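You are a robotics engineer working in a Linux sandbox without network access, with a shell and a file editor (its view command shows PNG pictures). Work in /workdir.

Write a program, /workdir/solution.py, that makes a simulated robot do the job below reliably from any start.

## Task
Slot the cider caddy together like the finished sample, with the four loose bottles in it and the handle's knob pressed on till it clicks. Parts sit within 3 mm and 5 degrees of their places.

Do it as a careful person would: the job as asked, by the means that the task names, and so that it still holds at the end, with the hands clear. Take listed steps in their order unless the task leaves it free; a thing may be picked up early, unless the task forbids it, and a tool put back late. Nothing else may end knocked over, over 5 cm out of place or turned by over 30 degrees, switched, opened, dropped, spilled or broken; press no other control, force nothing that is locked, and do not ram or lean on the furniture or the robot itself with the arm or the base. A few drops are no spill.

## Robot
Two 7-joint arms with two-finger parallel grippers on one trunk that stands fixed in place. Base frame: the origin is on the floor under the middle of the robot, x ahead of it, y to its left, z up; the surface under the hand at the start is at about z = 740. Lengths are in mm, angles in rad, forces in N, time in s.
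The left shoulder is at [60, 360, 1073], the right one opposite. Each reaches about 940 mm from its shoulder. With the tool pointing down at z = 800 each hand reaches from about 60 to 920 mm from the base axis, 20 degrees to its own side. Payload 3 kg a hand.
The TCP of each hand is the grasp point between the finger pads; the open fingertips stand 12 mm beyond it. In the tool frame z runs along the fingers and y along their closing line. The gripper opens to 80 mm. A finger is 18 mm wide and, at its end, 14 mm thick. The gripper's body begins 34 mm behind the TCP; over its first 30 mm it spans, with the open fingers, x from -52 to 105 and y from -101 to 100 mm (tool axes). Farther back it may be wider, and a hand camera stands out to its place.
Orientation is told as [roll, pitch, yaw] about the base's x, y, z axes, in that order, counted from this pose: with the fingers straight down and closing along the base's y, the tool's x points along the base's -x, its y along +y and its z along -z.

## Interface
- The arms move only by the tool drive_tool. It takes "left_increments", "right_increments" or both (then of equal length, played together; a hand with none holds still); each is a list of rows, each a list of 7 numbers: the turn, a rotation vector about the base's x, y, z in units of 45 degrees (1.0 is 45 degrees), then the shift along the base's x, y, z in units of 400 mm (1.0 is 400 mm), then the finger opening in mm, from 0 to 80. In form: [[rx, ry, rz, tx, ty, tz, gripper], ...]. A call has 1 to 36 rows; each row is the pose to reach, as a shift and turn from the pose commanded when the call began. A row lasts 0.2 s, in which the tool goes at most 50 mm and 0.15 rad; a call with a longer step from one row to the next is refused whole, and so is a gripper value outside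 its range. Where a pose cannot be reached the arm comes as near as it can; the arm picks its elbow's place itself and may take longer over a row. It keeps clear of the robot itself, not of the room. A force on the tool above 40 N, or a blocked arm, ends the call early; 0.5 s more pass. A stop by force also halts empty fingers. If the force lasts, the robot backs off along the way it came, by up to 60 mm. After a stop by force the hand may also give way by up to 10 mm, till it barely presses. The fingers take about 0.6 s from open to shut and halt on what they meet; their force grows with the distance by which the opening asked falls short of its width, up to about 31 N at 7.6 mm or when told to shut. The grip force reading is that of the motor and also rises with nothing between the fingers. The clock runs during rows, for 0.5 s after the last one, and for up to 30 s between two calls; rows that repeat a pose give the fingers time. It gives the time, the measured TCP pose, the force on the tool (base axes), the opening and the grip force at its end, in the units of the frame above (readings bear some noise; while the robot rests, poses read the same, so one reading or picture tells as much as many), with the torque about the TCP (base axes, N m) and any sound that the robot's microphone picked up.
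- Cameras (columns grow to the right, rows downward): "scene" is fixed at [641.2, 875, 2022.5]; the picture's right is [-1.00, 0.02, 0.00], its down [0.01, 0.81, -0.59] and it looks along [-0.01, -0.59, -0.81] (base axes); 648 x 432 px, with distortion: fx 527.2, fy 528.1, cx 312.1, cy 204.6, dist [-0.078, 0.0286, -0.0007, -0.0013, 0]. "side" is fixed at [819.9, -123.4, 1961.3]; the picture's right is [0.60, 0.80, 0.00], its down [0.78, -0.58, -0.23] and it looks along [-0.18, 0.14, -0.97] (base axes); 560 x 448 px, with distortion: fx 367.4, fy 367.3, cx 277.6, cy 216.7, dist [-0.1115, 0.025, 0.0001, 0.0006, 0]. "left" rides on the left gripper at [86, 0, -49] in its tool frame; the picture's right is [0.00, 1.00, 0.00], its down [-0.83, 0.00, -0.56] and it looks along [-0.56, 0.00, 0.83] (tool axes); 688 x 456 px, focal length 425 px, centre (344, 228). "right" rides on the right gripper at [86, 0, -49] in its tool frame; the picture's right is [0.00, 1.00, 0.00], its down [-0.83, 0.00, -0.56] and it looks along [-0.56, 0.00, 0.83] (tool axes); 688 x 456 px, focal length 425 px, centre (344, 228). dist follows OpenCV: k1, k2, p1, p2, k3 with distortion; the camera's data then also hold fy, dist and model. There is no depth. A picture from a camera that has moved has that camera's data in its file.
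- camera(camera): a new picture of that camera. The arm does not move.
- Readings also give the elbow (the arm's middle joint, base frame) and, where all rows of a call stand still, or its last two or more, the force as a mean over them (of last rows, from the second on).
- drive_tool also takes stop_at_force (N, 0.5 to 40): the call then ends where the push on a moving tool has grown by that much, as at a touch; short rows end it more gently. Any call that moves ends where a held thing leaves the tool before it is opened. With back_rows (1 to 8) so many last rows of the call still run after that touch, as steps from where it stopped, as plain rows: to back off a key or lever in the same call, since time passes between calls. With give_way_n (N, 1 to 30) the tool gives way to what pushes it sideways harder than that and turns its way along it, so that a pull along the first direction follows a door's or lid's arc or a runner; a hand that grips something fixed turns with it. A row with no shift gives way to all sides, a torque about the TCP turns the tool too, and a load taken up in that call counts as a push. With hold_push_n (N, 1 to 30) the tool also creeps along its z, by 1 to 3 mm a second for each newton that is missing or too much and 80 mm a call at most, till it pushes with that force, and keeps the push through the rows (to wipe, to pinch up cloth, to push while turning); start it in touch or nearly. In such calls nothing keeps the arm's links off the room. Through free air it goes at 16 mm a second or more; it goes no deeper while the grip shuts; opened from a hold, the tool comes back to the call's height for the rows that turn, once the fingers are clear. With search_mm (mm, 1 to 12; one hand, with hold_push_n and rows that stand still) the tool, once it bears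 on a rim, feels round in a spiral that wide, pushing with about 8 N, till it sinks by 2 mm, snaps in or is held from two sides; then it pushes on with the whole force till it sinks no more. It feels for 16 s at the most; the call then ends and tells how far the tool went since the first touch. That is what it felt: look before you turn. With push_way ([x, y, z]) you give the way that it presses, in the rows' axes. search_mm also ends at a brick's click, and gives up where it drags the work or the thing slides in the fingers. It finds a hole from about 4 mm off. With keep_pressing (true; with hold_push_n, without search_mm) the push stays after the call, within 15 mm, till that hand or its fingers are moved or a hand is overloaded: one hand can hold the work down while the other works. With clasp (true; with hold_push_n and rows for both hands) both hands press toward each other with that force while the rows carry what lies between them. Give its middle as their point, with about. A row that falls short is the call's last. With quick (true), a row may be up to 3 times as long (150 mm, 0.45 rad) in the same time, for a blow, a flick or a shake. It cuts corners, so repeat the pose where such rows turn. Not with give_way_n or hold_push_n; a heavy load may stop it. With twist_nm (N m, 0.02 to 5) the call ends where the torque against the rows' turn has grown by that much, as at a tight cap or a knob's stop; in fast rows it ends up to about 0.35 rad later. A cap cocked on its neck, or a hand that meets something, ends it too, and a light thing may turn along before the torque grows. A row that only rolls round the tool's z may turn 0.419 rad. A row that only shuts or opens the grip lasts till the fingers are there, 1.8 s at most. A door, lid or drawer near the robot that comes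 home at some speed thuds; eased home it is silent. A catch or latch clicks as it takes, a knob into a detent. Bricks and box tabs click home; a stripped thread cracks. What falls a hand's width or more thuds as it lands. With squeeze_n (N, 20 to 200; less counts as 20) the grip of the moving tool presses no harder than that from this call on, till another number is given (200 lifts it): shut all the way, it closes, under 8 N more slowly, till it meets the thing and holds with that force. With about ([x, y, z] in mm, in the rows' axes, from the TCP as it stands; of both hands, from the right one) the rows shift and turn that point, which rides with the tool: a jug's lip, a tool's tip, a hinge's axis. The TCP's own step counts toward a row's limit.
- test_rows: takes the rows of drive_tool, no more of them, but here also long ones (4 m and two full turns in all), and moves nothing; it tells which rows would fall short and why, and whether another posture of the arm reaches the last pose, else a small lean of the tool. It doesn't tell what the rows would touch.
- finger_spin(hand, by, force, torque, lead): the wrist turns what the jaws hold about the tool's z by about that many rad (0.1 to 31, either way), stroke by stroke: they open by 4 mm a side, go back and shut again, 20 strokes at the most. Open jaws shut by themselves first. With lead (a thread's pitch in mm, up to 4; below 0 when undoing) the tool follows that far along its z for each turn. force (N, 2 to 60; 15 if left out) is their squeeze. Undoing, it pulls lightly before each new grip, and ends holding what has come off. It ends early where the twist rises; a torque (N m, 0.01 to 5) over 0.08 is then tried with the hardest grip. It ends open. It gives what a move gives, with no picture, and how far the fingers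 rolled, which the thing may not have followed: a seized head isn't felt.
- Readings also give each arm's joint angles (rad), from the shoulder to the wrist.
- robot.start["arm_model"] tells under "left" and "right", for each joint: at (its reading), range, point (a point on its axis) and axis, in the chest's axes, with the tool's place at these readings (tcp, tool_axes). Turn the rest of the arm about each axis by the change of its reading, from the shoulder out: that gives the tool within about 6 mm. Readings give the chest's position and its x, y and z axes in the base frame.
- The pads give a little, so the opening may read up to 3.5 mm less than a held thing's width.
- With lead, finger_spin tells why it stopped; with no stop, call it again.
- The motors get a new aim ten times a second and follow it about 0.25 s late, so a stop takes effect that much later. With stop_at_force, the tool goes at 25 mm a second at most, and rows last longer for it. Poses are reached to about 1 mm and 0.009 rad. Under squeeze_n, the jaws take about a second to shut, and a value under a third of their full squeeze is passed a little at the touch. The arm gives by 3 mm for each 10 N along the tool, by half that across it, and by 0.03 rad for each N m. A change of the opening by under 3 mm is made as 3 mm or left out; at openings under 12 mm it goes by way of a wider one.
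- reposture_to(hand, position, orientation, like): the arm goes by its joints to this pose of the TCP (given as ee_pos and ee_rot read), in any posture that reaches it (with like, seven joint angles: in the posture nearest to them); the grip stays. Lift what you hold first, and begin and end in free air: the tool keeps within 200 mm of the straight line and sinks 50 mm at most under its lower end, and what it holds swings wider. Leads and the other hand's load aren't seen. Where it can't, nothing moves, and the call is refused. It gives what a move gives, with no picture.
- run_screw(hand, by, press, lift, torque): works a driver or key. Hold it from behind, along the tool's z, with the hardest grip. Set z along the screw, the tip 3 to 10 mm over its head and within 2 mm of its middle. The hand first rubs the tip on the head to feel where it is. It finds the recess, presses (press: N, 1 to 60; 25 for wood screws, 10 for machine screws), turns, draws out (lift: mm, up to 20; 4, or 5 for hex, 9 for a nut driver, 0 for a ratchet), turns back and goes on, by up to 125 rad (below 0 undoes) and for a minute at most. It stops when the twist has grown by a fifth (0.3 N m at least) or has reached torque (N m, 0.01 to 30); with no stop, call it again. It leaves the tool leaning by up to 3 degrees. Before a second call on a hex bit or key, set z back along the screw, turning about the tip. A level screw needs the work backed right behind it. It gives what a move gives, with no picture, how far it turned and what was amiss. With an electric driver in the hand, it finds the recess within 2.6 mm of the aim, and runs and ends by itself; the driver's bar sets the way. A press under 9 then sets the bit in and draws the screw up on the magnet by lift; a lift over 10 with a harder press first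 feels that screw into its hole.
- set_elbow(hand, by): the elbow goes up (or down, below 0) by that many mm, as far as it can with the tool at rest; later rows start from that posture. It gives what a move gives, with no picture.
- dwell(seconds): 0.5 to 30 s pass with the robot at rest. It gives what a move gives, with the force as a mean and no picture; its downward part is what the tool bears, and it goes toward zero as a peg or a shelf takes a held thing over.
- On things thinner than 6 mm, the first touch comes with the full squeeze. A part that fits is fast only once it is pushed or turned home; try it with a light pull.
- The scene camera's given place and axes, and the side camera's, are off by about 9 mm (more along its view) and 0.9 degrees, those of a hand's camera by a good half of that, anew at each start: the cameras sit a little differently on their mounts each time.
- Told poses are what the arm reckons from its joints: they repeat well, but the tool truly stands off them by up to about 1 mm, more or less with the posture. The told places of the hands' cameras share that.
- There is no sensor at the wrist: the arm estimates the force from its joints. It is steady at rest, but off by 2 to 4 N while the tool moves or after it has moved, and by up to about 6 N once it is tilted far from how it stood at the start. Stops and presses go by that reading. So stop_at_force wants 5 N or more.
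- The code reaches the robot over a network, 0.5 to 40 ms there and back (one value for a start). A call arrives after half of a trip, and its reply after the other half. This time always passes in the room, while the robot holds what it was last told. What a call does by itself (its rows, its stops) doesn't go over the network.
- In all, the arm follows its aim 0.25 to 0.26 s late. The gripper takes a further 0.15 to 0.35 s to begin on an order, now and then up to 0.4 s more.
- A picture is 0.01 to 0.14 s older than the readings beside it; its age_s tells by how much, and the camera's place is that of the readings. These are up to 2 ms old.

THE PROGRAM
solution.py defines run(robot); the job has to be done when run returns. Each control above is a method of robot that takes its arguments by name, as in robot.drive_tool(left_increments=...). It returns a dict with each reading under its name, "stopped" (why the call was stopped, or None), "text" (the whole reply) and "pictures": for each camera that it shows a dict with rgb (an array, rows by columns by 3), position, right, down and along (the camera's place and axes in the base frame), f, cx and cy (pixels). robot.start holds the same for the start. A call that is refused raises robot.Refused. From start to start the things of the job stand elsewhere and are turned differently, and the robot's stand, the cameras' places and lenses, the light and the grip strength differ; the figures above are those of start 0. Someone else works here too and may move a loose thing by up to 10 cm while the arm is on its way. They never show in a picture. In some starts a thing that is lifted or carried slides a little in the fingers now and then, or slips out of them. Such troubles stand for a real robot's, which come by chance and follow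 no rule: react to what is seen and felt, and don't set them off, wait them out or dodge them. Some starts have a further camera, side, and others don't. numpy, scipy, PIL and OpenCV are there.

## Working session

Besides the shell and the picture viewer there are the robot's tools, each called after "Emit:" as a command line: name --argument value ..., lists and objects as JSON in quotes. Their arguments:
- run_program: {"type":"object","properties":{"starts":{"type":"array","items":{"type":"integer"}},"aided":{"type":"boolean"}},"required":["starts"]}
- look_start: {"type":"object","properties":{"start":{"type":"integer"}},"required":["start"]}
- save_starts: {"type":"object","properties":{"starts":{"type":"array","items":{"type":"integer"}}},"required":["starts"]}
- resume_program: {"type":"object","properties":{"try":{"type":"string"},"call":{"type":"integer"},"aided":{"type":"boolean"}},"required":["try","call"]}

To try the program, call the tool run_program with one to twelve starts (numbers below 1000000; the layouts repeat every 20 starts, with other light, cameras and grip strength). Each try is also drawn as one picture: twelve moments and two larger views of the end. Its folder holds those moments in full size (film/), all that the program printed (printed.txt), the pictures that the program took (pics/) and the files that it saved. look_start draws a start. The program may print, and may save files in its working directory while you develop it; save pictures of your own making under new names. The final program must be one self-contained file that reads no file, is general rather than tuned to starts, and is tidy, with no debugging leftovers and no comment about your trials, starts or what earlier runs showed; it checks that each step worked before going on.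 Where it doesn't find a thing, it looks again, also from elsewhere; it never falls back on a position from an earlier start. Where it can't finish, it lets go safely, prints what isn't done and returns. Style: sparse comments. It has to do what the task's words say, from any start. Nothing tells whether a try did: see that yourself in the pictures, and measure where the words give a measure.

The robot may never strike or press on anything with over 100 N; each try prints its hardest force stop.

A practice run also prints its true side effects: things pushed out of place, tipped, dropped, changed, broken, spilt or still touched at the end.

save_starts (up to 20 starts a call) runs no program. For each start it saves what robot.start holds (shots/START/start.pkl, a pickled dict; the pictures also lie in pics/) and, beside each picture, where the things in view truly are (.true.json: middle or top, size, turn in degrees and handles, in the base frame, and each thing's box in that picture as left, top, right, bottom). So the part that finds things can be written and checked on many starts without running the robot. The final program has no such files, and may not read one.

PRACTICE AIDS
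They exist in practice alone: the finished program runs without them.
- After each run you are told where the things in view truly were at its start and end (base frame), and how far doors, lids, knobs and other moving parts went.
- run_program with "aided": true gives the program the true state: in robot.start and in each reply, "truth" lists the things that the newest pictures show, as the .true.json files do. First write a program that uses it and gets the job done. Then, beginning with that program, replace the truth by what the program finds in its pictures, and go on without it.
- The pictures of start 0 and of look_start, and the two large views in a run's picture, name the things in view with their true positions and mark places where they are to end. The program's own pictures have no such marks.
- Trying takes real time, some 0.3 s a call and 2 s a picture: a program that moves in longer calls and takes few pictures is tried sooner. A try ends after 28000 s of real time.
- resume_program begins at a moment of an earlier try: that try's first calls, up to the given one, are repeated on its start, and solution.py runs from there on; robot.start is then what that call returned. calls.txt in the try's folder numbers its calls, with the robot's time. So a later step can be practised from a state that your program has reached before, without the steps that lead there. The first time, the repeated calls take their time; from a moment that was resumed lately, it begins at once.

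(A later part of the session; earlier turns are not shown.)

View /workdir/runs/039_start123/film.png

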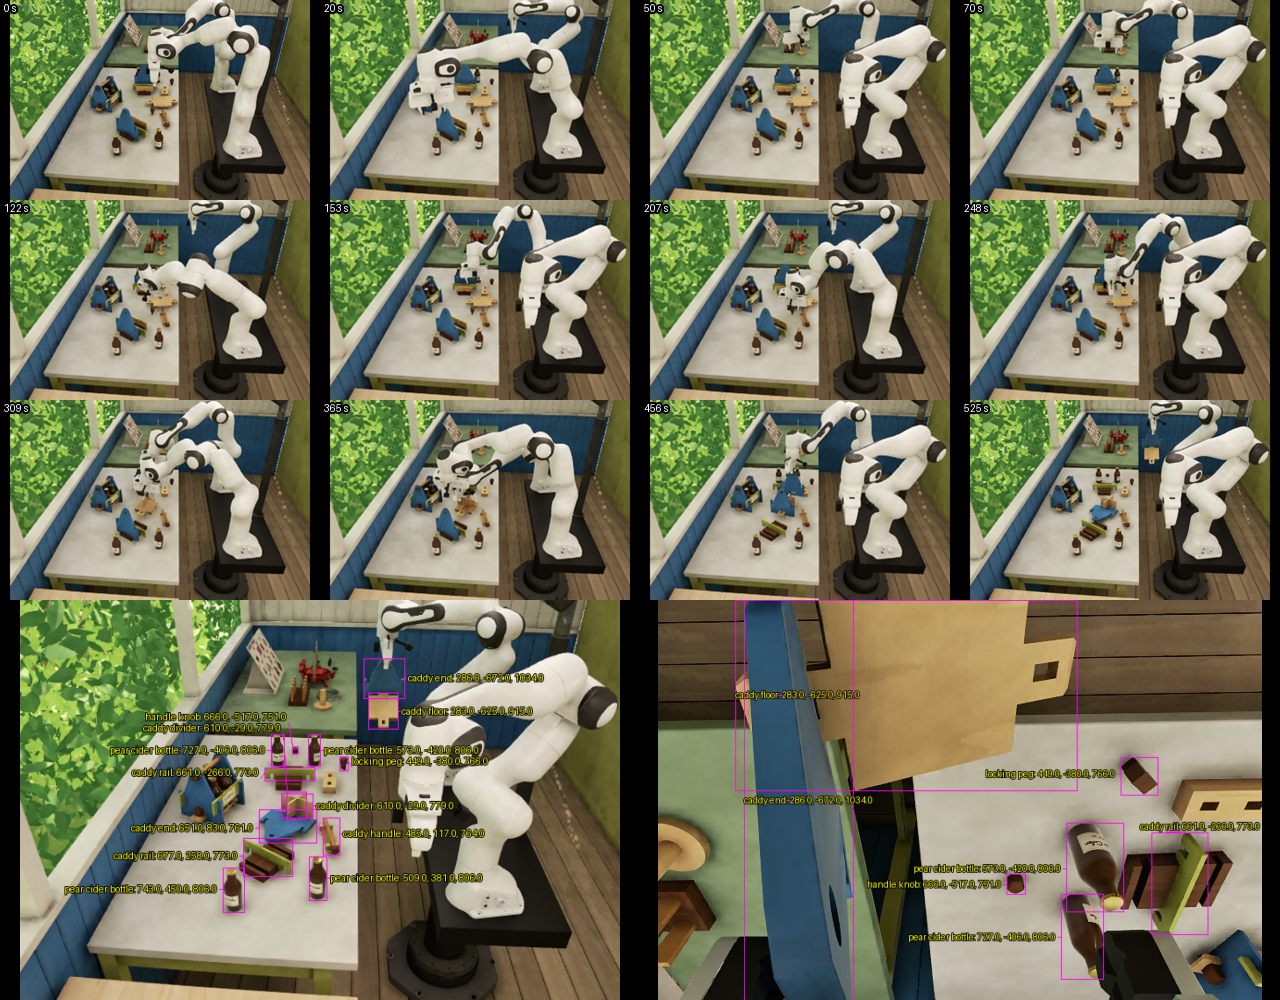

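```bash
cd /workdir && sed -n 255,310p runs/039_start123/calls.txt | cut -c1-260; ls src; wc -l src/*
```

```text
255 442.6 s camera
256 444.4 s drive_tool
257 444.5 s camera
258 446.1 s drive_tool
259 447.8 s drive_tool
260 449.2 s drive_tool
261 451.3 s drive_tool
262 451.7 s test_rows
263 455.7 s drive_tool
264 456.1 s test_rows
265 460.1 s drive_tool
266 460.1 s camera
267 460.2 s camera
268 461.6 s drive_tool
269 461.6 s camera
270 461.7 s camera
271 462.8 s drive_tool
272 465.2 s drive_tool
273 465.2 s camera
274 465.2 s camera
275 466.4 s drive_tool
276 467.2 s drive_tool
277 467.9 s drive_tool
278 470.6 s drive_tool
279 471.3 s drive_tool
280 476.5 s drive_tool
281 476.5 s camera
282 476.6 s camera
283 478.4 s drive_tool
284 480.7 s drive_tool
285 480.8 s camera
286 480.8 s camera
287 484.1 s drive_tool
288 484.8 s drive_tool
289 485.1 s test_rows
290 489.1 s drive_tool
291 489.3 s test_rows
292 493.6 s drive_tool
293 494.2 s test_rows
294 498.4 s drive_tool
295 498.4 s camera
296 498.9 s test_rows
297 503.7 s drive_tool
298 505.3 s drive_tool
299 505.3 s camera
300 505.6 s test_rows
301 510.2 s drive_tool
302 511.8 s drive_tool
303 512.2 s test_rows
304 516.8 s drive_tool
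305 516.8 s camera
306 517.2 s test_rows
307 518.0 s drive_tool
308 518.0 s camera
309 520.0 s test_rows
310 524.6 s drive_tool
a_geometry.py
b_parts.py
c0_colour.py
c_vision.py
d_search.py
e_arm.py
f_bench.py
g_plan.py
h_job.py
z_note.py
   241 src/a_geometry.py
    71 src/b_parts.py
    26 src/c0_colour.py
   243 src/c_vision.py
   228 src/d_search.py
   412 src/e_arm.py
   165 src/f_bench.py
   562 src/g_plan.py
   768 src/h_job.py
     8 src/z_note.py
  2724 total
```

```bash
cd /workdir && python3 pick.py 39 123 3 0.66 291 301 302 304 305 308 309 316 317 321 322 331 335 342 345; cat pick.py
```

```text
# pick.py run start cols scale n1 n2 ... : chosen pictures in one sheet
import sys,glob
from PIL import Image,ImageDraw
d='/workdir/runs/%03d_start%s/pics/'%(int(sys.argv[1]),sys.argv[2])
c,s=int(sys.argv[3]),float(sys.argv[4])
fs=[glob.glob(d+'%03d_*.png'%int(n))[0] for n in sys.argv[5:]]
W,H=int(688*s),int(456*s)
im=Image.new('RGB',(W*c,H*((len(fs)+c-1)//c)))
for i,f in enumerate(fs):
    im.paste(Image.open(f).convert('RGB').resize((W,H),Image.LANCZOS),(i%c*W,i//c*H));ImageDraw.Draw(im).text((i%c*W+3,i//c*H+3),f.split('/')[-1],fill='red')
im.save('/tmp/pick.png')
```

View /tmp/pick.png

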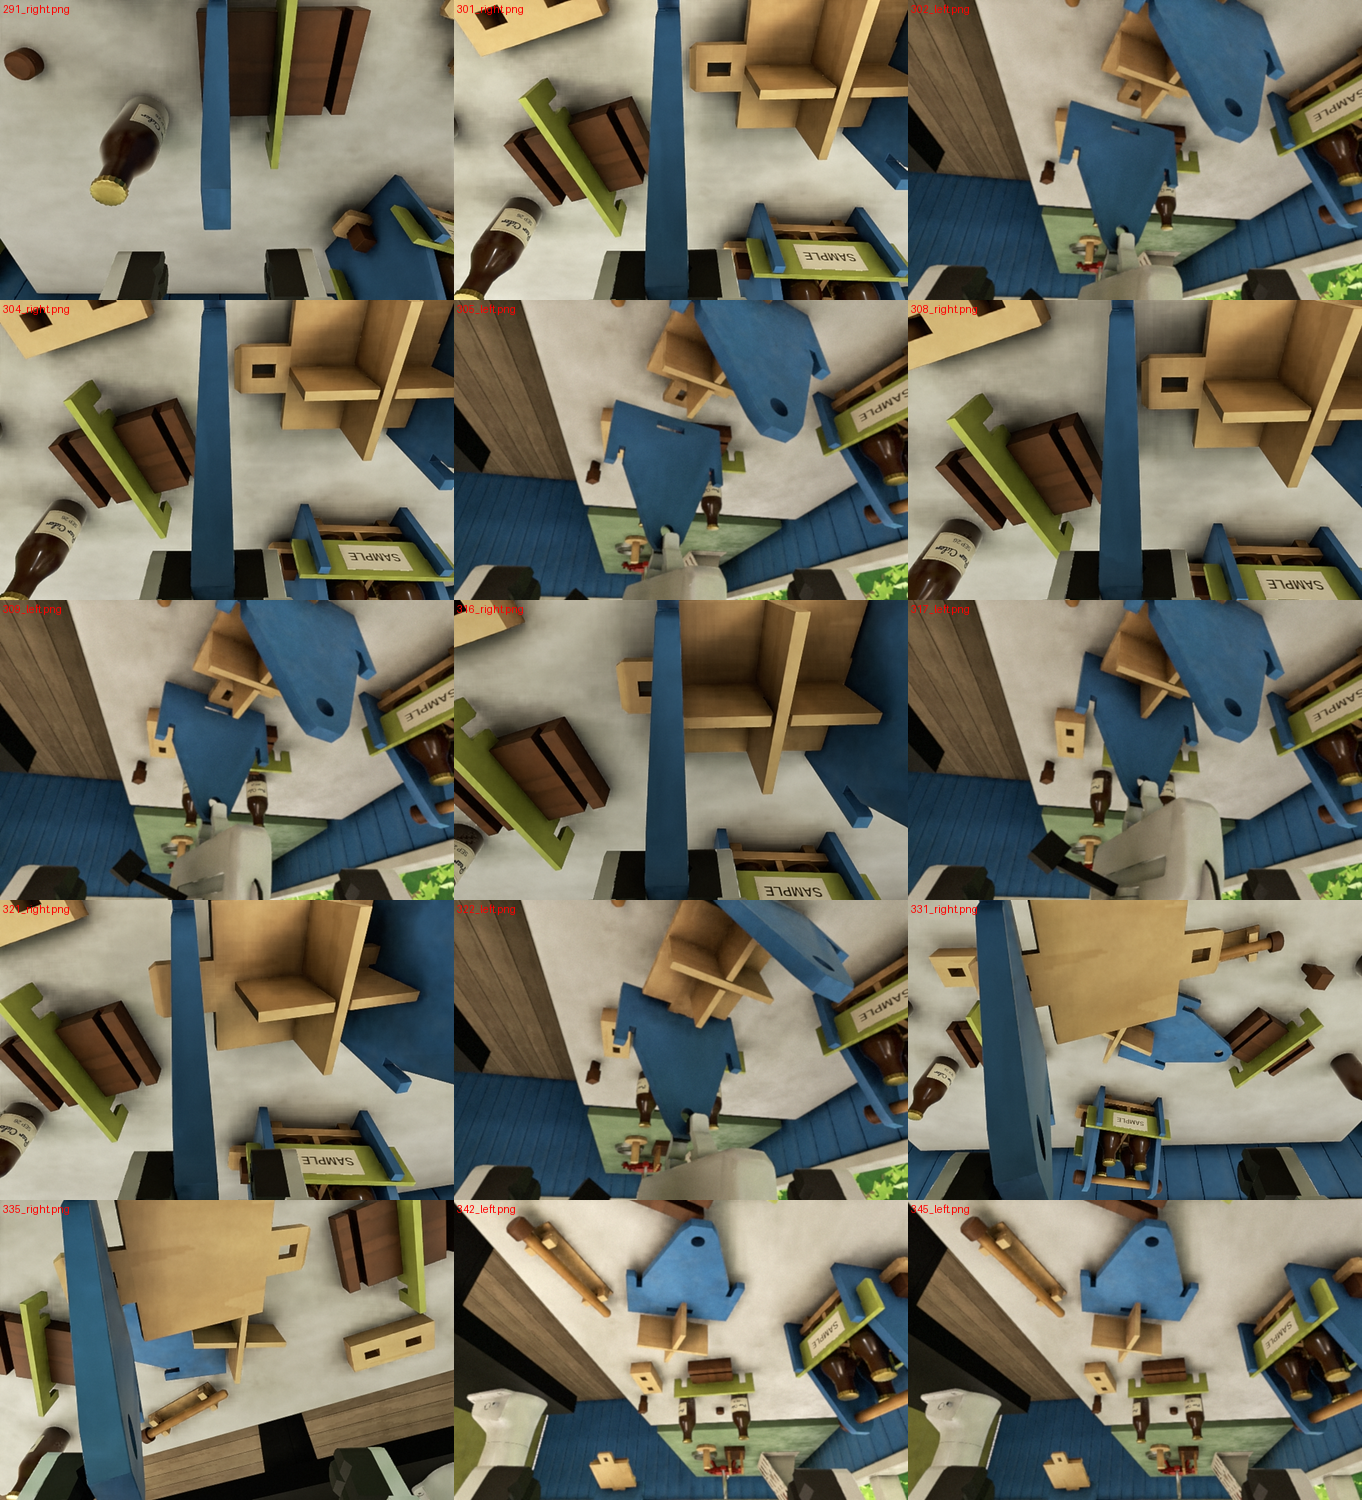

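```bash
cd /workdir && sed -n 1,400p src/h_job.py
```

```text
# ---------------------------------------------------------------- handling

ON_TABLE = spread(8, 0.6, 0.5, 5)
SINKING, TURNING = spread(0.25, 0.3, 6), np.r_[3, 0.5, 3, rad([0.9, 5, 0.7])]
PLAY = {FLOOR: FIXED, END: np.r_[0.6, 0.6, 0.3, rad([1.2, 0.2, 0.5])], HANDLE: spread(0.6, 0.3, 2.5), KNOB: spread(0.8, 0.5, 2.5),
        BOTTLE: spread(1, 0.08, 0.15), **dict.fromkeys((RAIL, LOWER, UPPER, PEG), spread(0.8, 0.5, 0.3))}
NEAR, MEDIUM, FAR = (8, 5, 3, 2), (10, 6, 4, 2), (30, 20, 12, 7, 4, 2)
# Guesses at how a part has moved in the fingers: the fit that makes a guess needless, its penalty, mm sunk, degrees swung, reaches.
SLIPS = ([(0.95, 0.06 * (sunk > 0), sunk, 0, NEAR) for sunk in (0, 3, 6, 9, 12)] + [(0.85, 0.15, 0, 0, reaches) for reaches in (NEAR, FAR)]
         + [(0.6, 0.2, 0, swung, FAR) for swung in (10, -10, 22, -22, 40, -40)])


def enough(thing):
    """The share of a thing's outline that has to be found; glass gives weak edges."""
    return 0.33 if thing.shape is BOTTLE else 0.48


def shows(quality, thing):
    return merit(quality, [thing]) > enough(thing)


def may_be_there(quality, thing, bar=0.65):
    """Whether a thing shows, as far as it is not hidden."""
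    share, count = quality[thing]
    return shows(quality, thing) or share * count + 6 > bar * count


class Handler(Planner):
    def __init__(self, robot):
        super().__init__(robot)
        self.attempt, self.missing, self.drags = None, [], Counter()

    def park(self, *arms):
        for arm in arms:
            try:
                arm.park()
            except NoWay:
                arm.other.park()
                arm.park()

    def spot_check(self, thing, views):
        """Refits a resting thing; it is lost if it does not show there."""
        before = thing.T
        for reaches in (NEAR, FAR):
            quality = fit({thing: spread(0.3, 0.4)}, views, self.things, reaches, [([thing], pose(thing.middle), ON_TABLE)])
            note("spot", thing.name, quality[thing], step_between(before, thing.T))
            if shows(quality, thing):
                return gap(before, nearest_twin(thing.shape, thing.T, before))
            thing.T = before
            if reaches is NEAR and may_be_there(quality, thing, 0.55):
                return 0.0, 0.0
        raise Lost(thing)

    def close_on(self, arm, thing, grasp):
        """Goes the last of the way to a thing and shuts the fingers on it."""
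        tool = thing.T @ grasp.T
        arm.settle(backed(tool, 24))
        if arm.feel((tool - arm.T)[:3, 3], 7) and gap(arm.T, tool)[0] > 3:
            raise Lost(thing)
        arm.grip(0)
        note("grip", thing.name, arm.width, step_between(tool, arm.T))
        if not -4.5 < arm.width - grasp.width < 1.5:
            arm.grip(grasp.opening)
            raise Lost(thing)
        pad = inv(arm.T) @ tool @ at(z=PAD)
        squared = pose(pad[:3, 3] * [1, 0, 1], swing(pad[:3, 1], Y) @ pad[:3, :3])
        arm.take(thing, squared @ at(z=-PAD) @ inv(grasp.T), grasp)

    def take_hold(self, plan):
        """Looks at the thing from above, goes down and shuts the fingers on it."""
        arm, thing, grasp = plan.arm, plan.thing, plan.grasp
        self.park(arm.other)
        self.attempt, thing.T = plan, thing.T @ plan.taken
        arm.travel(backed(thing.T @ grasp.T, 75), grasp.opening)
        for back in (75, 40):
            if back < 75:
                arm.move(backed(thing.T @ grasp.T, back), speed=16)
            before = thing.T
            shift, degrees = self.spot_check(thing, [arm.snap()])
            thing.T = nearest_twin(thing.shape, thing.T, before)
            if shift > 10 or degrees > 12:
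                self.attempt = None
                raise Trouble(f"the {thing.name} had moved")
        self.close_on(arm, thing, grasp)

    def hand_over(self, plan):
        taker, giver, thing = plan.arm, plan.giver.arm, plan.thing
        giver.travel(plan.meeting)
        self.attempt = plan
        giver.take(thing, giver.hold @ plan.taken, giver.grasp)
        taker.travel(backed(thing.T @ plan.grasp.T, 75), plan.grasp.opening)
        self.watch_load(giver, [giver.snap(), taker.snap()])
        tool = thing.T @ plan.grasp.T
        if min(between(a, b, 5) for a in taker.body(tool, plan.grasp.opening) for b in giver.body(load=NOTHING)) < 0.5:
            raise Trouble(f"the {thing.name} has shifted in the fingers")
        taker.move(backed(tool, 50), speed=12)
        self.close_on(taker, thing, plan.grasp)
        giver.release()
        giver.move(backed(giver.T, 75), speed=10)
        giver.park()

    def pick(self, plan):
        if plan.giver:
            self.pick(plan.giver)
            self.hand_over(plan)
        else:
            self.take_hold(plan)
            plan.arm.move(shifted(plan.arm.T, 40 * Z), speed=10)

    def hidden(self, thing):
        """Among the bottles too little shows of a divider to measure it."""
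        return thing.shape in (LOWER, UPPER) and any(t.shape is BOTTLE for t in self.caddy())

    def watch(self, arm, views, extra=None):
        """Refits the caddy, trusting this arm's own camera for where it is."""
        members = self.caddy()
        level = at(*self.floor.p[:2], TABLE, heading(self.floor.T)) @ inv(self.floor.T)
        free = {t: PLAY[t.shape] for t in members if t.shape is not BOTTLE and not self.hidden(t)}
        slack = {v: spread(0.25, 0.04) if v.mount is arm.mount else spread(1.2, 0.2) for v in views}
        before = {t: level @ t.T for t in members}
        for reaches in (NEAR, FAR):
            restore_poses(before)
            group = members, self.floor.T, spread(5, 0.15, 0.6, 2)
            quality = fit({**free, **(extra or {})}, views, self.things, reaches, [group], slack=slack)
            note("watch", "%.2f" % merit(quality, free), *[f"{t.name} {quality[t][0]:.2f}/{quality[t][1]} {np.round(step_between(before[t], t.T) * [1, 1, 1, 57, 57, 57], 1)}" for t in [*members[:1], *(extra or ())]])
            if merit(quality, free) > 0.5:
                return quality
        restore_poses(before)
        if sum(quality[t][1] for t in free) > 150:
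            raise Lost(self.floor)
        return dict.fromkeys(quality, (0.0, 0))

    def watch_load(self, arm, views):
        """Refits what an arm holds. It is taken to have at most sunk in the fingers, unless a turn explains far more."""
        thing, pad, results = arm.held, arm.T @ at(z=PAD), []
        for good, penalty, sunk, swung, reaches in SLIPS:
            if results and max(result[0] for result in results) > good * (0.55 if thing.shape is BOTTLE else 1):
                continue
            thing.T = shifted(pad @ spin(Y, swung) @ at(z=-PAD) @ arm.first_hold, -sunk * Z)
            group = ([thing], pad, TURNING) if penalty > 0.1 else ([thing], pose(pad[:3, 3]), SINKING)
            quality = fit({thing: FIXED}, views, self.things, reaches, [group])
            share, count = quality[thing]
            results.append((share - penalty * (1 + 60 / (count + 1)), penalty, quality, inv(arm.T) @ thing.T))
        _, penalty, quality, hold = max(results, key=lambda result: result[0])
        note("load", thing.name, penalty, "%.2f/%d" % quality[thing], step_between(arm.T @ arm.first_hold, arm.T @ hold) * [1, 1, 1, 57, 57, 57], np.array([r[0] for r in results]))
        thing.T = arm.T @ arm.hold
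        if not any(may_be_there(result[2], thing, 0.45) for result in results):
            raise Trouble(f"the {thing.name} does not show in the hand")
        arm.hold, arm.first_hold, thing.T = hold, hold if penalty else arm.first_hold, arm.T @ hold

    def let_go(self, arm):
        arm.release()
        arm.move(shifted(arm.T, 40 * Z), speed=8)

    def send_watcher(self, arm, goal, tools):
        """Brings the other hand's camera to where it sees the held part and its goal, clear of these poses of the hand."""
        focus = [arm.held, Thing(arm.held.shape, goal)]
        with suppress(NoWay):
            self.approach(arm.other, focus, 190 + 0.8 * arm.held.shape.radius, facing=arm.T[:3, 1],
                          keep_off=list(zip(tools, arm.chain.solve(tools)[0])))

    def mind_hold(self, arm, goal):
        """Makes sure that the hand has room at the goal, as the thing now lies in it."""
        tool = goal @ inv(arm.hold)
        q, awkward = arm.chain.solve([tool])
        things = self.firm(arm.held.shape, goal, arm.obstacles())
        if np.isinf(awkward[0]) or arm.room(tool, things, arm.grasp.release, NOTHING, q[0]) < -1:
            raise Trouble(f"the {arm.held.name} has shifted in the fingers")

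    def set_down(self, arm, goal):
        """Stands what the arm holds on the table."""
        thing = arm.held
        arm.travel(shifted(goal @ inv(arm.hold), 25 * Z))
        self.send_watcher(arm, goal, self.going(goal @ inv(arm.hold), UP))
        low = arm.T
        with suppress(Trouble):
            self.watch_load(arm, [arm.snap(), arm.other.snap()])
            self.mind_hold(arm, goal)
            low = shifted(goal @ inv(arm.hold), 8 * Z)
        arm.settle(low)
        arm.feel(Z * (TABLE - 8 - thing.lowest), 6, 1.5)
        self.let_go(arm)
        thing.T = shifted(goal, (thing.p - goal[:3, 3]) * [1, 1, 0])
        self.spot_check(thing, [arm.snap(), arm.other.snap()])

    def carry(self, thing, spots, both_hands=False):
        """Takes a thing to the first of these spots that it can be brought to; returns whether there was one."""
        for spot in itertools.islice(spots, 3 if both_hands else None) if any(self.takes(arm, thing) for arm in self.arms) else ():
            if both_hands:
                plan = self.plan_handover(thing, spot, UP)
            else:
                plan = self.plan(thing, spot, UP, limit=15, grasps=all_grasps(thing.shape))
            if plan.arm:
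                note("shift", thing.name, spot[:3, 3], spot[2, :3], plan.arm.side + "+" * both_hands, plan.cost)
                self.pick(plan)
                self.set_down(plan.arm, spot @ plan.put)
                self.misses = Counter({key: count for key, count in self.misses.items() if key[0] is not thing})
                return True
        return False

    def shift(self, thing, keep_clear=()):
        """Moves a thing out of the way of the work."""
        return any(self.carry(thing, self.spots(thing, lie, [Thing(WORK, self.site), *keep_clear])) for lie in lies(thing.shape))

    def regrasp(self, thing, onwards, both_hands=False):
        """Leaves a thing where and how the hand of one of some plans can better take it."""
        others = [t for t in self.things if t is not thing]
        for lie, onward in ladder(thing.shape, onwards) if self.regrasps[thing] < 4 else ():
            limit = max(8.5 - onward.cost, 3.5) + 2 * self.regrasps[thing]
            spots = (spot for spot in self.spots(thing, lie, [], onward, both_hands)
                     if self.taking(onward.arm, onward.grasp, Thing(thing.shape, spot), others)[0] < limit)
            if self.carry(thing, spots, both_hands):
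                self.regrasps[thing] += 1
                return True
        return False

    def drag(self, thing, rubbing=False):
        """Presses on a part that lies too tight for any grasp and draws it into the open."""
        plan = self.drags[thing] < 5 and self.plan_drag(thing, rubbing)
        if not plan:
            return False
        arm, tool, by = plan
        note("shift", thing.name, by, "drag", 0)
        self.drags[thing] += 1
        self.park(arm.other)
        arm.travel(shifted(tool, 40 * Z), 0)
        arm.settle(shifted(tool, 8 * Z))
        if arm.feel(-11 * Z, 6, 1.5):
            arm.drive([shifted(arm.T, -2.5 * Z)] * 2)
            arm.feel(by, 16)
        thing.T = shifted(thing.T, (arm.T - tool)[:3, 3] * [1, 1, 0])
        arm.feel(40 * Z, 30, 5)
        self.missing.append(thing)
        return True

    def clear(self, parts, but=None):
        """Moves one of the small things that stand among these parts; returns whether it did."""
        things = [t for t in self.small() if t is not but and any(between(part, t, 12) < 12 for part in parts)]
        return any(self.shift(t, parts) for t in things)

    def slide(self, stand, goal):
        """Draws the holder or the rest along the table, or a rack by the end that stands in it."""
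        load, by = [stand] + self.riders(stand), goal[:3, 3] - stand.p
        if self.clear([Thing(t.shape, shifted(t.T, by)) for t in load]):
            return False
        grip = load[-1] if stand.shape is RACK else stand
        plan = self.plan(grip, shifted(grip.T, by), [], load, limit=14)
        note("slide", stand.name, by, plan.cost)
        if plan.arm:
            self.take_hold(plan)
            start, plan.arm.held = plan.arm.T[:3, 3], None
            plan.arm.feel(by * [1, 1, 0], 12, 2)
            self.slide_by(stand, plan.arm.T[:3, 3] - start)
            self.let_go(plan.arm)
            view = self.glance(plan.arm, load, 300)
            for thing in load:
                self.spot_check(thing, [view])
        return True

    def look_round(self, focus, distance, count):
        """Pictures of some things from several sides, by both hands where they reach."""
        views, y = [], focus[0].middle[1]
        near, far = sorted(self.arms, key=lambda arm: -arm.sign * y)
        for arm in [near] * (count // 2) + [far if abs(y) < 200 and count > 2 else near] * (count // 2):
            self.park(arm.other)
            with suppress(NoWay):
                views.append(self.glance(arm, focus, distance, unlike=views))
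        return views

    def look_about(self, point):
        """Pictures of the table round a point, from high enough to clear whatever lies there."""
        space = Thing(SPACE, at(*point[:2], TABLE))
        self.park(*self.arms)
        self.things.append(space)
        try:
            return self.look_round([space], 360, 4)
        finally:
            self.things.remove(space)

    def rate(self, thing, views, reaches):
        """Fits a thing that may lie anyhow; returns how well it shows."""
        others, slack = [t for t in self.things if t is not thing], dict.fromkeys(views, spread(0.7, 0.1))
        share = merit(fit({thing: spread(6, 10)}, views, others, reaches, slack=slack), [thing])
        thing.T = levelled(thing.shape, thing.T)
        resting = Thing(thing.shape, settled(thing.shape, thing.T))
        if resting.T is not None:
            group = [resting], pose(resting.middle), spread(15, 0.01, 0.01, 8)
            quality = fit({resting: FIXED}, views, others, (4, 2), [group], slack=slack)
            if merit(quality, [resting]) > share - 0.06:
                share, thing.T = merit(quality, [resting]), resting.T
        return share

    def hunt(self, thing, views, area):
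        """Puts a thing where the views speak most for it; returns how well it shows there."""
        clues = Clues(sorted(set(thing.shape.colours)), views, self.things, self.outline, area)
        hunches = [thing.T] + [self.goal(seat) for seat in self.open_seats() if seat.shape is thing.shape]
        hunches += [fallen for T in hunches if thing.shape in BOARDS for fallen in toppled(thing.shape, T)]
        poses, best = clues.likely_poses(thing.shape, hunches), (-np.inf, 0.0, thing.T)
        for reaches in (MEDIUM, FAR):
            for score, T in poses if best[1] < enough(thing) + 0.25 else ():
                guess = Thing(thing.shape, T)
                share = self.rate(guess, views, reaches)
                clearance = min(guess.lowest - TABLE, *(between(guess, t, 20) for t in self.things))
                best = max(best, (share + 0.5 * score - ramp(abs(clearance), 2.5, 15), share, guess.T), key=lambda entry: entry[0])
                note("  guess", round(score, 2), round(share, 2), round(clearance, 1), guess.middle, guess.T[2, :3])
        _, share, thing.T = best
        return share

    def find_again(self, thing):
        """Finds a thing that was moved or has fallen; returns the pictures taken for it.

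        One that is not wanted yet may lie under another part, and is sought again when its turn comes.
        """
        if thing in self.things:
            self.things.remove(thing)
        last, views = thing.T, self.look_about(thing.middle)
        area = [(c - 260, c + 260) for c in thing.middle[:2]]
        for stops in (STOPS, MORE_STOPS, []):
            for _ in range(2):
                thing.T = last
                if self.hunt(thing, views, area) < 0.25:
                    break
                self.things.append(thing)
                views += self.look_round([thing], 170 + thing.shape.radius, 2)
                share = self.rate(thing, views, NEAR)
                note("found", thing.name, round(share, 2), thing.middle, thing.T[2, :3])
                if share > enough(thing) + 0.14:
                    return views
                self.things.remove(thing)
            views, area = views + self.tour(stops), ROOM
        thing.T = last
        self.things.append(thing)
        if thing is self.floor or any(seat.shape is thing.shape for seat in self.open_seats()):
            raise Stuck(f"the {thing.name} cannot be found")
        return views

    def find_caddy(self):
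        """Finds the floor again with all that stands on it."""
        members, centre = self.caddy(), self.floor.middle
        templates = [Template([(t.shape, inv(self.floor.T) @ t.T) for t in members], 360, 20)]
        views = self.look_about(centre)
        share, found = self.best_match(templates, views, [(c - 190, c + 190) for c in centre[:2]], 5, members)
        note("caddy", share, found and found[0].T)
        if share < 0.4:
            raise Stuck("the caddy cannot be found")
        for member, match in zip(members, found):
            member.T = match.T
        return views

    def review(self, point, views):
        """Measures again what stands round a point; returns what no longer shows."""
        members = [t for t in self.caddy() if len(self.caddy()) > 1]
        near = [t for t in self.things if t not in self.sample and norm((t.middle - point)[:2]) < 130 + t.shape.radius]
        quality = {}
        if set(near) & set(members):
            quality = self.watch(self.right, views, {t: 2 * PLAY[t.shape] for t in members if not self.hidden(t)})
        for thing in near:
            if thing not in members:
                before = thing.T
                quality.update(fit({thing: FIXED}, views, self.things, NEAR, [([thing], pose(thing.middle), ON_TABLE)]))
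                thing.T = thing.T if shows(quality, thing) and gap(before, thing.T)[0] > 2 else before
        note("review", *[f"{t.name} {q[0]:.2f}/{q[1]}" for t, q in quality.items()])
        return [t for t in quality if not may_be_there(quality, t)]


SPACE = Shape("space", [block(GREY, (-130, 130), (-130, 130), (0, 170))], 20)


# ---------------------------------------------------------------- the job

class Stuck(Exception):
    """The job cannot go on."""


ASIDE = [(0, 0), (0, 0), (0.8, 0), (-0.8, 0), (0, 1), (0, -1), (1.6, 0), (-1.6, 0)]


def clicked(reply):
    return any(sound in str(reply.get("heard")) for sound in ("snap", "click"))


class Job(Handler):
    def __init__(self, robot):
        super().__init__(robot)
        self.to_slide, self.laid, self.inspected, self.clicked = {}, False, 0, False

    def error(self, seat):
        """How far a part is from its place in the caddy: mm and degrees."""
        place = self.floor.T @ seat.T
        T = nearest_twin(seat.shape, seat.thing.T, place)
        return norm(apply(T, seat.shape.middle) - apply(place, seat.shape.middle)), gap(T, place)[1]

    def inward(self, seat):
        return -unit(self.way(seat)[-1] * [1, 1, seat.shape is not END])

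    def short(self, seat, thing, step=0 * Z):
        """How far a part still has to go in to get to this offset from its place."""
        return (self.goal(seat)[:3, 3] + step - thing.p) @ self.inward(seat)
```

```bash
cd /workdir && sed -n 400,770p src/h_job.py
```

```text
        return (self.goal(seat)[:3, 3] + step - thing.p) @ self.inward(seat)

    def sits(self, seat):
        shift, degrees = self.error(seat)
        if seat.shape is END and any(s.thing for s in self.seats if s.shape is PEG):
            return True
        if seat.shape is KNOB and not (self.clicked and abs(self.short(seat, seat.thing)) < 1.7):
            return False
        return shift < (2.0 if seat.shape is BOTTLE else 2.7) and degrees < 4

    def adopt(self, thing):
        """Counts a thing as part of the caddy if it is in an open seat, or well on its way in; returns whether it did."""
        for seat in self.seats:
            if self.laid and seat.shape is thing.shape and not seat.thing:
                T = nearest_twin(thing.shape, thing.T, self.goal(seat))
                short = self.short(seat, thing)
                shift, degrees = gap(shifted(T, short * self.inward(seat)), self.goal(seat))
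                if -12 < short < seat.depth and shift < 6 + short / 8 and degrees < 10:
                    seat.thing, seat.corrections, thing.T = thing, 0, T
                    return True
        return False

    def lay_floor(self):
        """Clears a site for the work and puts the floor there."""
        if self.site is None:
            self.floor = self.loose(FLOOR)[0]
            self.site, self.to_slide = self.choose_site()
        if any(self.shift(thing) for thing in self.crowd(self.site)):
            return
        for stand, goal in self.to_slide.items():
            if norm(stand.p - goal[:3, 3]) < 6 or self.slide(stand, goal):
                del self.to_slide[stand]
            return
        plan = self.plan(self.floor, self.site, UP, limit=20)
        if not self.stands_at(self.site):
            if not plan.arm:
                raise Stuck("no way to move the caddy's floor")
            self.pick(plan)
            return self.set_down(plan.arm, self.site @ plan.put)
        self.floor.T = nearest_twin(FLOOR, self.floor.T, self.site)
        self.laid = True

    def tool_for(self, arm, seat, twin, step):
        return shifted(self.goal(seat) @ twin, step) @ inv(arm.hold)

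    def look(self, arm):
        views = [arm.snap(), arm.other.snap()]
        self.watch(arm, views)
        if arm.held.shape is not BOTTLE or arm.held.p[2] > TABLE + 60:
            self.watch_load(arm, views)

    def watch_seat(self, arm, seat, twin):
        self.send_watcher(arm, self.goal(seat), self.going(self.tool_for(arm, seat, twin, 0 * Z), self.way(seat)))

    def line_up(self, arm, seat, twin, step):
        """Brings the held part to an offset from its place, by what both cameras have just shown."""
        for _ in range(3):
            tool = self.tool_for(arm, seat, twin, step)
            shift, degrees = gap(arm.held.T, tool @ arm.hold)
            arm.settle(tool)
            if shift < 2 and degrees < 1:
                return
            self.look(arm)

    def push_home(self, arm, seat, twin, aside=0 * Z):
        """Takes the held part the last of its way; returns whether it got there."""
        if seat.shape is KNOB:
            return self.press(arm, seat, twin)
        if seat.shape is HANDLE:
            self.back_up(arm, -END_X - 6, -1, 32, self.tool_for(arm, seat, twin, 0 * Z), lean=16)
        if seat.shape is END and arm.held.p[2] > TABLE + 3:
            arm.feel(-11 * Z, 6, 1.0)
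            arm.settle(shifted(arm.T, 0.2 * Z))
        extra, force, near = {END: (2.5, 7, 2.2), HANDLE: (0.0, 14, 2.2)}.get(seat.shape, (1.0, 7, 11))
        for _ in range(2):
            home = (self.goal(seat)[:3, 3] + aside - arm.held.p) * [1, 1, seat.shape is not END]
            arm.feel(home + extra * self.inward(seat), force, 2.5)
            self.look(arm)
            short = self.short(seat, arm.held)
            note("pushed", arm.force, arm.other.force, short)
            if not 2.2 < short < 6:
                break
        if seat.shape is HANDLE:
            self.stand_off(arm.other, -1)
            self.watch_seat(arm, seat, twin)
        return short < near

    def draw_back(self, arm, seat, step):
        """Draws the held part straight back to an offset from its place."""
        arm.feel(self.short(seat, arm.held, step) * self.inward(seat), 10)
        self.look(arm)
        if self.short(seat, arm.held, step) < -6:
            thing = arm.held
            self.let_go(arm)
            raise Lost(thing, "is stuck on its way in")

    def insert(self, arm, seat, twin, station=0):
        """Takes the held part in from a station of its way; where it catches, draws it back and tries a little aside."""
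        asides = list(ASIDE)
        self.look(arm)
        self.mind_hold(arm, self.goal(seat) @ twin)
        while asides:
            aside = self.floor.T[:3, :3] @ np.roll([*asides[0], 0], int(seat.shape in (END, HANDLE, KNOB)))
            self.line_up(arm, seat, twin, self.way(seat)[station] + aside)
            if station == len(seat.way) - 1:
                if self.push_home(arm, seat, twin, aside):
                    return
            else:
                step = self.way(seat)[station + 1]
                arm.feel((self.tool_for(arm, seat, twin, step + aside) - arm.T)[:3, 3], 7)
                self.look(arm)
                if self.short(seat, arm.held, step) < 4:
                    station += 1
                    continue
            note("caught", station)
            asides.pop(0)
            self.draw_back(arm, seat, self.way(seat)[station])
        arm.move(self.tool_for(arm, seat, twin, self.way(seat)[0]), speed=6)
        raise Trouble(f"the {seat.shape.name} does not go in")

    def back_up(self, arm, x, side, opening, last, lean=0):
        """Sets the other hand's fingers against the caddy on the handle's line, at x from this side.

        The arm will get as far as last; leaning the other hand away keeps the two wrists apart.
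        """
        other, out = arm.other, side * self.floor.T[:3, 0]

        def stand(off, yaw):
            tips = pose(apply(self.floor.T, (x, 0, HOLE_Z - 8)) + off * out, turn(rad(lean) * np.cross(Z, out)))
            return tips @ hand_pose(9.3 * out + 8 * Z, heading(self.floor.T) + yaw, 0, PAD)

        tools, their = [stand(0, yaw) for yaw in (0, 180)], (last, arm.chain.solve([last])[0][0])
        q, awkward = other.chain.solve(tools)
        yaw = 180 * np.argmin(awkward + [8 * ramp(other.apart(T, joints, opening, their=their), 40, 0) for T, joints in zip(tools, q)])
        off = next((off for off in range(12, 60, 4) if other.room(stand(off, yaw), self.caddy(), opening) > 6), 12)
        other.travel(shifted(stand(off, yaw), 45 * Z), opening)
        other.move(stand(off, yaw), speed=10)
        self.look(arm)
        other.settle(stand(off, yaw))
        other.feel(-off * out, 10, 2)
        note("backed up", yaw, off, step_between(stand(0, yaw), other.T))

    def stand_off(self, arm, side):
        arm.move(shifted(arm.T, 12 * side * self.floor.T[:3, 0]), speed=4)
        arm.move(shifted(arm.T, 45 * Z), speed=12)

    def squeeze(self, arm, seat):
        """Brings both hands together along the handle, a little at a time, till the knob clicks or the push is too hard."""
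        other, inward = arm.other, self.inward(seat)
        line, stand, idle = arm.T[:3, 3], other.T[:3, 3], (other.force - arm.force) @ inward / 2
        for _ in range(70):
            push, yielded = (other.force - arm.force) @ inward / 2 - idle, (other.T[:3, 3] - stand) @ inward
            astray = np.cross(inward, np.cross(arm.T[:3, 3] - line, inward))
            note("press", round(push, 1), round(yielded, 1), round(self.short(seat, arm.held), 1), astray, arm.force, other.force, arm.width)
            if push > 32 or self.short(seat, arm.held) < -9:
                break
            reply = arm.drive_both(shifted(arm.aim, (1.0 if yielded < 1 else 0.4) * inward - 0.5 * astray),
                                   shifted(other.aim, -np.clip(0.5 * yielded + 0.3 * (push > 2), 0, 1) * inward))
            if clicked(reply):
                return True
        return False

    def press(self, arm, seat, twin):
        """Presses the knob on with the other hand behind the handle, then stands the ends upright; returns whether it clicked."""
        other, inward, home = arm.other, self.inward(seat), self.tool_for(arm, seat, twin, 0 * Z)
        if self.clicked:
            arm.settle(home)
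        else:
            self.back_up(arm, seat.anchors[0].T[0, 3], 1, 0, home)
            self.look(arm)
            reply = arm.drive(arm.paced([self.tool_for(arm, seat, twin, -5 * inward)], 2), stop_at_force=8)
            self.clicked = clicked(reply) or (self.short(seat, arm.held) < 9 and self.squeeze(arm, seat))
            arm.drive_both(arm.T, shifted(other.T, 0.5 * inward))
            self.stand_off(other, 1)
        if self.clicked:
            self.back_up(arm, END_X - 6, -1, 32, arm.T)
            self.stand_off(other, -1)
        self.watch_seat(arm, seat, twin)
        return self.clicked

    def leave(self, arm, seat):
        """Lets go of a part in its place and measures how it sits."""
        thing = arm.held
        self.let_go(arm)
        seat.thing, thing.T = thing, self.goal(seat)
        play = {thing: 2 * PLAY[thing.shape]}
        if not shows(self.watch(arm, [arm.snap(), arm.other.snap()], play), thing):
            thing.T = self.goal(seat)
            if not may_be_there(self.watch(arm, self.look_round([thing], 170 + thing.shape.radius, 2), play), thing):
                seat.thing = None
                raise Lost(thing)
        note("placed", thing.name, self.error(seat), step_between(self.floor.T @ seat.T, thing.T) * [1, 1, 1, 57, 57, 57])

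    def fill(self, seat, plan):
        arm = plan.arm
        note("fill", plan.thing.name, arm.side + "+" * bool(plan.giver), round(plan.cost, 1), plan.grasp.T[:3, 3], plan.grasp.T[:3, 2])
        self.pick(plan)
        arm.travel(self.tool_for(arm, seat, plan.put, self.way(seat)[0]))
        self.watch_seat(arm, seat, plan.put)
        self.insert(arm, seat, plan.put)
        self.leave(arm, seat)

    def correct(self, seat):
        """Takes hold of a part that sits askew or short of its place and eases it home."""
        thing, far = seat.thing, self.short(seat, seat.thing) > 6
        seat.corrections += 1
        plan = self.plan(thing, self.goal(seat), self.way(seat) if far else [], limit=14, arms=self.arms_for(seat))
        note("correct", thing.name, self.error(seat), plan.cost)
        if not plan.arm:
            return
        self.inspected = 0
        arm, twin = plan.arm, inv(self.goal(seat)) @ nearest_twin(seat.shape, self.goal(seat), thing.T @ plan.taken)
        self.take_hold(plan)
        seat.thing = None
        self.watch_seat(arm, seat, twin)
        self.look(arm)
        back = max(self.short(seat, thing), -3 * self.inward(seat)[2])
        arm.settle(self.tool_for(arm, seat, twin, -back * self.inward(seat)))
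        if not self.push_home(arm, seat, twin) and far:
            self.draw_back(arm, seat, self.way(seat)[-1])
            self.insert(arm, seat, twin, len(seat.way) - 1)
        self.leave(arm, seat)

    def inspect(self):
        """Measures every part of the caddy from four sides."""
        views = self.look_round(self.caddy(), 300, 4)
        self.watch(self.right, views, {t: 2 * PLAY[t.shape] for t in self.caddy() if not self.hidden(t)})
        self.inspected = len(self.caddy())
        note("inspect", *[f"{s.shape.name} {self.error(s)[0]:.1f}/{self.error(s)[1]:.1f}" for s in self.seats if s.thing])

    def make_way(self, plan, in_hand=False):
        return bool(plan.arm) and self.clear(self.sweep(plan, in_hand), plan.thing)

    def serve(self, seat, plan):
        if plan.arm:
            self.fill(seat, plan)
        return bool(plan.arm)

    def work_on(self, seat):
        """Fills a seat, else makes room for that or brings a part within better reach; returns whether anything was done."""
        parts, goal, way = self.loose(seat.shape), self.goal(seat), self.way(seat)

        def handover(ignored):
            return min((self.plan_handover(t, goal, way, ignored, arms=self.arms_for(seat)) for t in parts), key=lambda plan: plan.cost)

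        if self.serve(seat, self.plan_seat(seat)) or self.make_way(self.plan_seat(seat, self.small())):
            return True
        onwards = self.onwards(seat)
        return bool(onwards) and (
            self.make_way(onwards[0], in_hand=True)
            or (seat.shape not in BOARDS and any(self.regrasp(t, onwards) for t in parts))
            or self.serve(seat, self.plan_seat(seat, leeway=6)) or self.serve(seat, handover(()))
            or (seat.shape in BOARDS and any(self.regrasp(t, onwards) for t in parts))
            or any(self.regrasp(t, onwards, both_hands=True) for t in parts)
            or any(self.make_way(plan) for t in parts for arm in self.arms for plan in self.takes(arm, t, self.small())[:1])
            or self.serve(seat, self.plan_seat(seat, leeway=20)) or any(self.drag(t) for t in parts)
            or any(self.clear([Thing(SPACE, at(*t.middle[:2], TABLE))], t) for t in parts) or any(self.drag(t, True) for t in parts))

    def advance(self):
        """Does the next step; returns False when none is left."""
        if not self.laid:
            self.lay_floor()
            return True
        seats, self.site = self.open_seats(), self.floor.T
        if (not seats or seats[0].shape is HANDLE) and self.inspected != len(self.caddy()):
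            self.inspect()
        for seat in self.seats:
            if seat.thing and seat.corrections < 2 and not self.sits(seat):
                self.correct(seat)
                return True
        if seats and not any(self.work_on(seat) for seat in seats):
            raise Stuck(f"no way to bring the {seats[0].shape.name} to its place")
        return bool(seats)

    def put_away(self, arm):
        """Puts down what an arm holds, wherever there is room."""
        thing, arm.grasp = arm.held, Grasp(inv(arm.hold), arm.grasp.width)
        arm.feel(40 * Z, 10, 5)
        self.park(arm.other)
        for lie in lies(thing.shape):
            for spot in self.spots(thing, lie, [Thing(WORK, self.site)]):
                twin = self.putting(arm, arm.grasp, thing.shape, spot, UP, arm.obstacles())[1]
                if twin is not None:
                    with suppress(NoWay):
                        return self.set_down(arm, spot @ twin)
        raise Stuck(f"no place to put the {thing.name} down")

    def free_hands(self):
        """Empties the hands and lifts them clear."""
        for arm in sorted(self.arms, key=lambda arm: bool(arm.held)):
            if arm.held and not self.adopt(arm.held):
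                self.put_away(arm)
            elif arm.opening == 0 and arm.width > 3:
                arm.held = None
                arm.grip(min(arm.width + 14, 80))
            if arm.T[2, 3] < TABLE + 260:
                arm.feel(-50 * arm.T[:3, 2], 10, 5)
                arm.feel(Z * max(1, TABLE + 260 - arm.T[2, 3]), 10, 5)

    def recover(self):
        """Frees the hands and finds what is missing, and whatever that has knocked."""
        self.free_hands()
        sought = []
        while self.missing:
            thing, point = self.missing[0], self.missing[0].middle
            for seat in self.seats:
                seat.thing = None if seat.thing is thing else seat.thing
            views = self.find_caddy() if thing is self.floor and len(self.caddy()) > 1 else self.find_again(thing)
            self.adopt(thing)
            sought.append(self.missing.pop(0))
            self.missing += [t for t in self.review(point, views) if t not in sought + self.missing]

    def learn_from(self, trouble):
        """Notes what has to be sought, and shuns a grasp that has failed."""
        plan, self.attempt = self.attempt, None
        if isinstance(trouble, Lost) and trouble.thing not in self.missing:
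            self.missing.append(trouble.thing)
        if plan and not (isinstance(trouble, Slipped) and plan.grasp in GRASPS[plan.thing.shape]):
            self.misses.update([(plan.thing, plan.arm), (plan.thing, plan.arm, plan.grasp)])

    def build(self):
        troubled, setbacks = False, 0
        for _ in range(90):
            try:
                if troubled or self.missing:
                    self.recover()
                troubled, self.attempt, self.known_takes = False, None, {}
                if not self.advance():
                    return
            except Trouble as trouble:
                print(f"Setback: {trouble}.")
                note("TROUBLE", trouble)
                self.learn_from(trouble)
                troubled, setbacks = True, setbacks + 1
                if setbacks > 20:
                    break
        raise Stuck("too many setbacks")

    def withdraw(self):
        """Lets go of what is still held, on whatever lies below, and takes both hands clear."""
        with suppress(Trouble, Stuck):
            self.free_hands()
        for arm in self.arms:
            with suppress(Trouble):
                if arm.held:
                    arm.feel(Z * (TABLE - arm.T[2, 3]), 6)
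                    self.let_go(arm)
        for arm in self.arms:
            with suppress(Trouble):
                self.park(arm)

    def report(self):
        for seat in self.seats:
            if not seat.thing:
                print(f"Not done: one {seat.shape.name} is not in the caddy.")
            elif np.any(np.array(self.error(seat)) > (3, 5)):
                print(f"Not done: one {seat.shape.name} sits %.1f mm and %.1f degrees off its place." % self.error(seat))
        print("The knob clicked home." if self.clicked else "Not done: the knob has not clicked home.")


def run(robot):
    job = Job(robot)
    try:
        job.survey()
        job.build()
    except Exception as reason:
        print(f"Cannot go on: {reason}.")
    job.withdraw()
    job.report()
```

```bash
cd /workdir && python3 pick.py 39 123 2 1.0 316 317 321 322 331 335; cat src/b_parts.py; grep -n "END" src/g_plan.py | head -30
```

```text
# ---------------------------------------------------------------- the kit (origins: middle of the foot)

GREY, WOOD, BLUE, GREEN, BROWN, GOLD, BLACK = range(7)
SHOULDER, BOARD_TOP = 65.9, 28.0
END_X, PEG_X, RAIL_Y, RAIL_Z, HOLE_Z, CELL = 72.3, 88.9, 69.2, 50.0, 180.0, 34.8


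def make_floor():
    half = [(110, -22), (110, 22), (SHOULDER, 22), (SHOULDER, 64)]
    outline = [(SHOULDER, -64), (SHOULDER, -22)] + half
    holes = [rectangle(s * 78.1, s * 99.6, -6.6, 6.6) for s in (1, -1)]
    solids = [Prism(WOOD, mirrored(outline), 2, 16, BOARD_TOP, holes)]
    for s in (1, -1):
        solids.append(block(WOOD, (s * 42, s * 58), (-60, 60), (0, 16)))
        solids.append(Prism(WOOD, [(s * 110, -22), (s * 116, -18), (s * 116, 18), (s * 110, 22)], 2, 18.5, 25.5))
    return Shape("floor", solids)


def make_end():
    half = [(88, 0), (88, 100), (76, 100), (73.9, 96), (73.9, 75), (64.7, 75), (64.7, 96), (22.3, 190), (13.3, 202.3)]
    return Shape("end", [Prism(BLUE, mirrored(half), 1, -6, 6, [rectangle(-22.7, 22.7, 15.4, 28.6), circle(0, HOLE_Z, 8.6)])])


def make_rail():
    half = [(65.5, 0), (65.5, 25), (79.1, 25), (79.1, 0), (98, 0), (98, 50)]
    return Shape("rail", [Prism(GREEN, mirrored(half), 1, -4, 4)])


def make_divider(name, flip):
    half = [(63, 0), (63, 60), (7, 60), (4.6, 56), (4.6, 30)]
    return Shape(name, [Prism(WOOD, [(u, 60 - v if flip else v) for u, v in mirrored(half)], 1, -4, 4)])


def make_peg():
    half = [(4, 0), (6, 5), (6, 25), (12.9, 25), (12.9, 52)]
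    return Shape("peg", [Prism(BROWN, mirrored(half), 1, -10, 10)], 2.0)


def make_rack():
    walls = [(-75, -59.5), (-50.5, -4.5), (4.5, 48.5), (61.5, 75)]
    return Shape("rack", [block(BROWN, (-50, 50), (-75, 75), (0, 8))] + [block(BROWN, (-50, 50), w, (8, 28)) for w in walls])


def make_rest():
    posts = [block(WOOD, (x - 6, x + 6), (s * 8.8, s * 22), (5, 25)) for x in (-55, 55) for s in (1, -1)]
    return Shape("rest", [block(WOOD, (-70, 70), (-22, 22), (0, 5))] + posts)


FLOOR, END, RAIL, PEG, RACK, REST = make_floor(), make_end(), make_rail(), make_peg(), make_rack(), make_rest()
LOWER, UPPER = make_divider("lower divider", False), make_divider("upper divider", True)
HOLDER = Shape("holder", [Prism(WOOD, rectangle(-60, 60, -25, 25), 2, 0, 30,
                                [rectangle(x - 11, x + 11, -6.6, 6.6) for x in (-30, 30)])])
KNOB = Shape("knob", [Lathe(BROWN, [(0, 16), (8.2, 16), (8.2, 0), (14, 0), (14, 18), (11, 21), (0, 21)])], 2.0)
HANDLE = Shape("handle", [Lathe(BROWN, [(0, 0), (11, 0), (14, 3), (14, 15.8), (0, 15.8)]),
                          Lathe(WOOD, [(0, 15.8), (8, 15.8), (8, 182), (5, 187), (0, 187)])], 2.5)
BOTTLE = Shape("bottle", [Lathe(BROWN, [(0, 0), (23.5, 0), (25.5, 3), (25.5, 72), (22.3, 84),
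                                        (15.3, 98), (12.3, 110), (12, 126), (0, 126)]),
                          Lathe(GOLD, [(0, 126), (14, 126), (13.5, 132), (0, 132)])], sheen=0.25)

# The gripper, in the tool frame. A finger's pad lies at y = 0; BLIND is the room it may hide from the hand's camera.
FINGER = Shape("finger", [Prism(BLACK, [(0, 12), (14, 12), (14, -4), (24, -24), (24, -36), (9, -36), (8, -5), (0, -4)], 0, -9.5, 9.5)])
BLIND = Shape("blind", [Prism(BLACK, [(-1, 13.5), (16, 13.5), (17, -4), (27, -24), (27, -40), (-1, -40)], 0, -11, 11)])
PALM = Shape("palm", [
    Prism(GREY, mirrored([(93, -34), (101, -44), (101, -112)]), 0, -21, 21),
    Prism(GREY, circle(0, 0, 47)[::2], 2, -250, -98), block(GREY, (-60, 30), (-92, 92), (-150, -108)),
    block(BLACK, (-52, -21), (-15, 15), (-85, -44)),
    Prism(BLACK, [(21, -88), (68, -66), (68, -54), (88, -40), (112, -68), (92, -88), (21, -104)], 1, -18, 18)])
PAD = 4.0
LENS = pose((86, 0, -48), turn([0, 0, np.pi / 2]) @ turn([-rad(34.2), 0, 0]))
41:    END: fan([(0, 0, 194)], (0, 15, 30), 12),
56:    END: pinches(END),
68:SMALL, BOARDS, STANDS = (PEG, KNOB, BOTTLE), (END, RAIL, LOWER, UPPER), (RACK, HOLDER, REST)
80:        self.depth = {END: 50, HANDLE: 171, KNOB: 14}.get(shape, 6)
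88:                      END: (2, [(58 * x, 0, 42), (55 * x, 0, 6)]), PEG: (3, [(14 * x, 0, 42), (0, 0, 31)]),
93:        seat.anchors = [s for s in seats if s.shape is {UPPER: LOWER, RAIL: END, HANDLE: END, KNOB: HANDLE}.get(seat.shape)]
172:END_ROOM = sheet(135, 88, 0, 22)
266:        return [t for t in things if not (threading and t.shape is END)]
436:                       for gone in ((LOWER, UPPER), (LOWER, UPPER, END, RAIL)))
445:            room = np.minimum(early.clearance(placed(END_ROOM)).min(1), late.clearance(placed(HEAD_ROOM)).min(1))
464:        shapes = {REST: [HANDLE], RACK: [LOWER, UPPER, RAIL, END]}.get(stand.shape, [])
```

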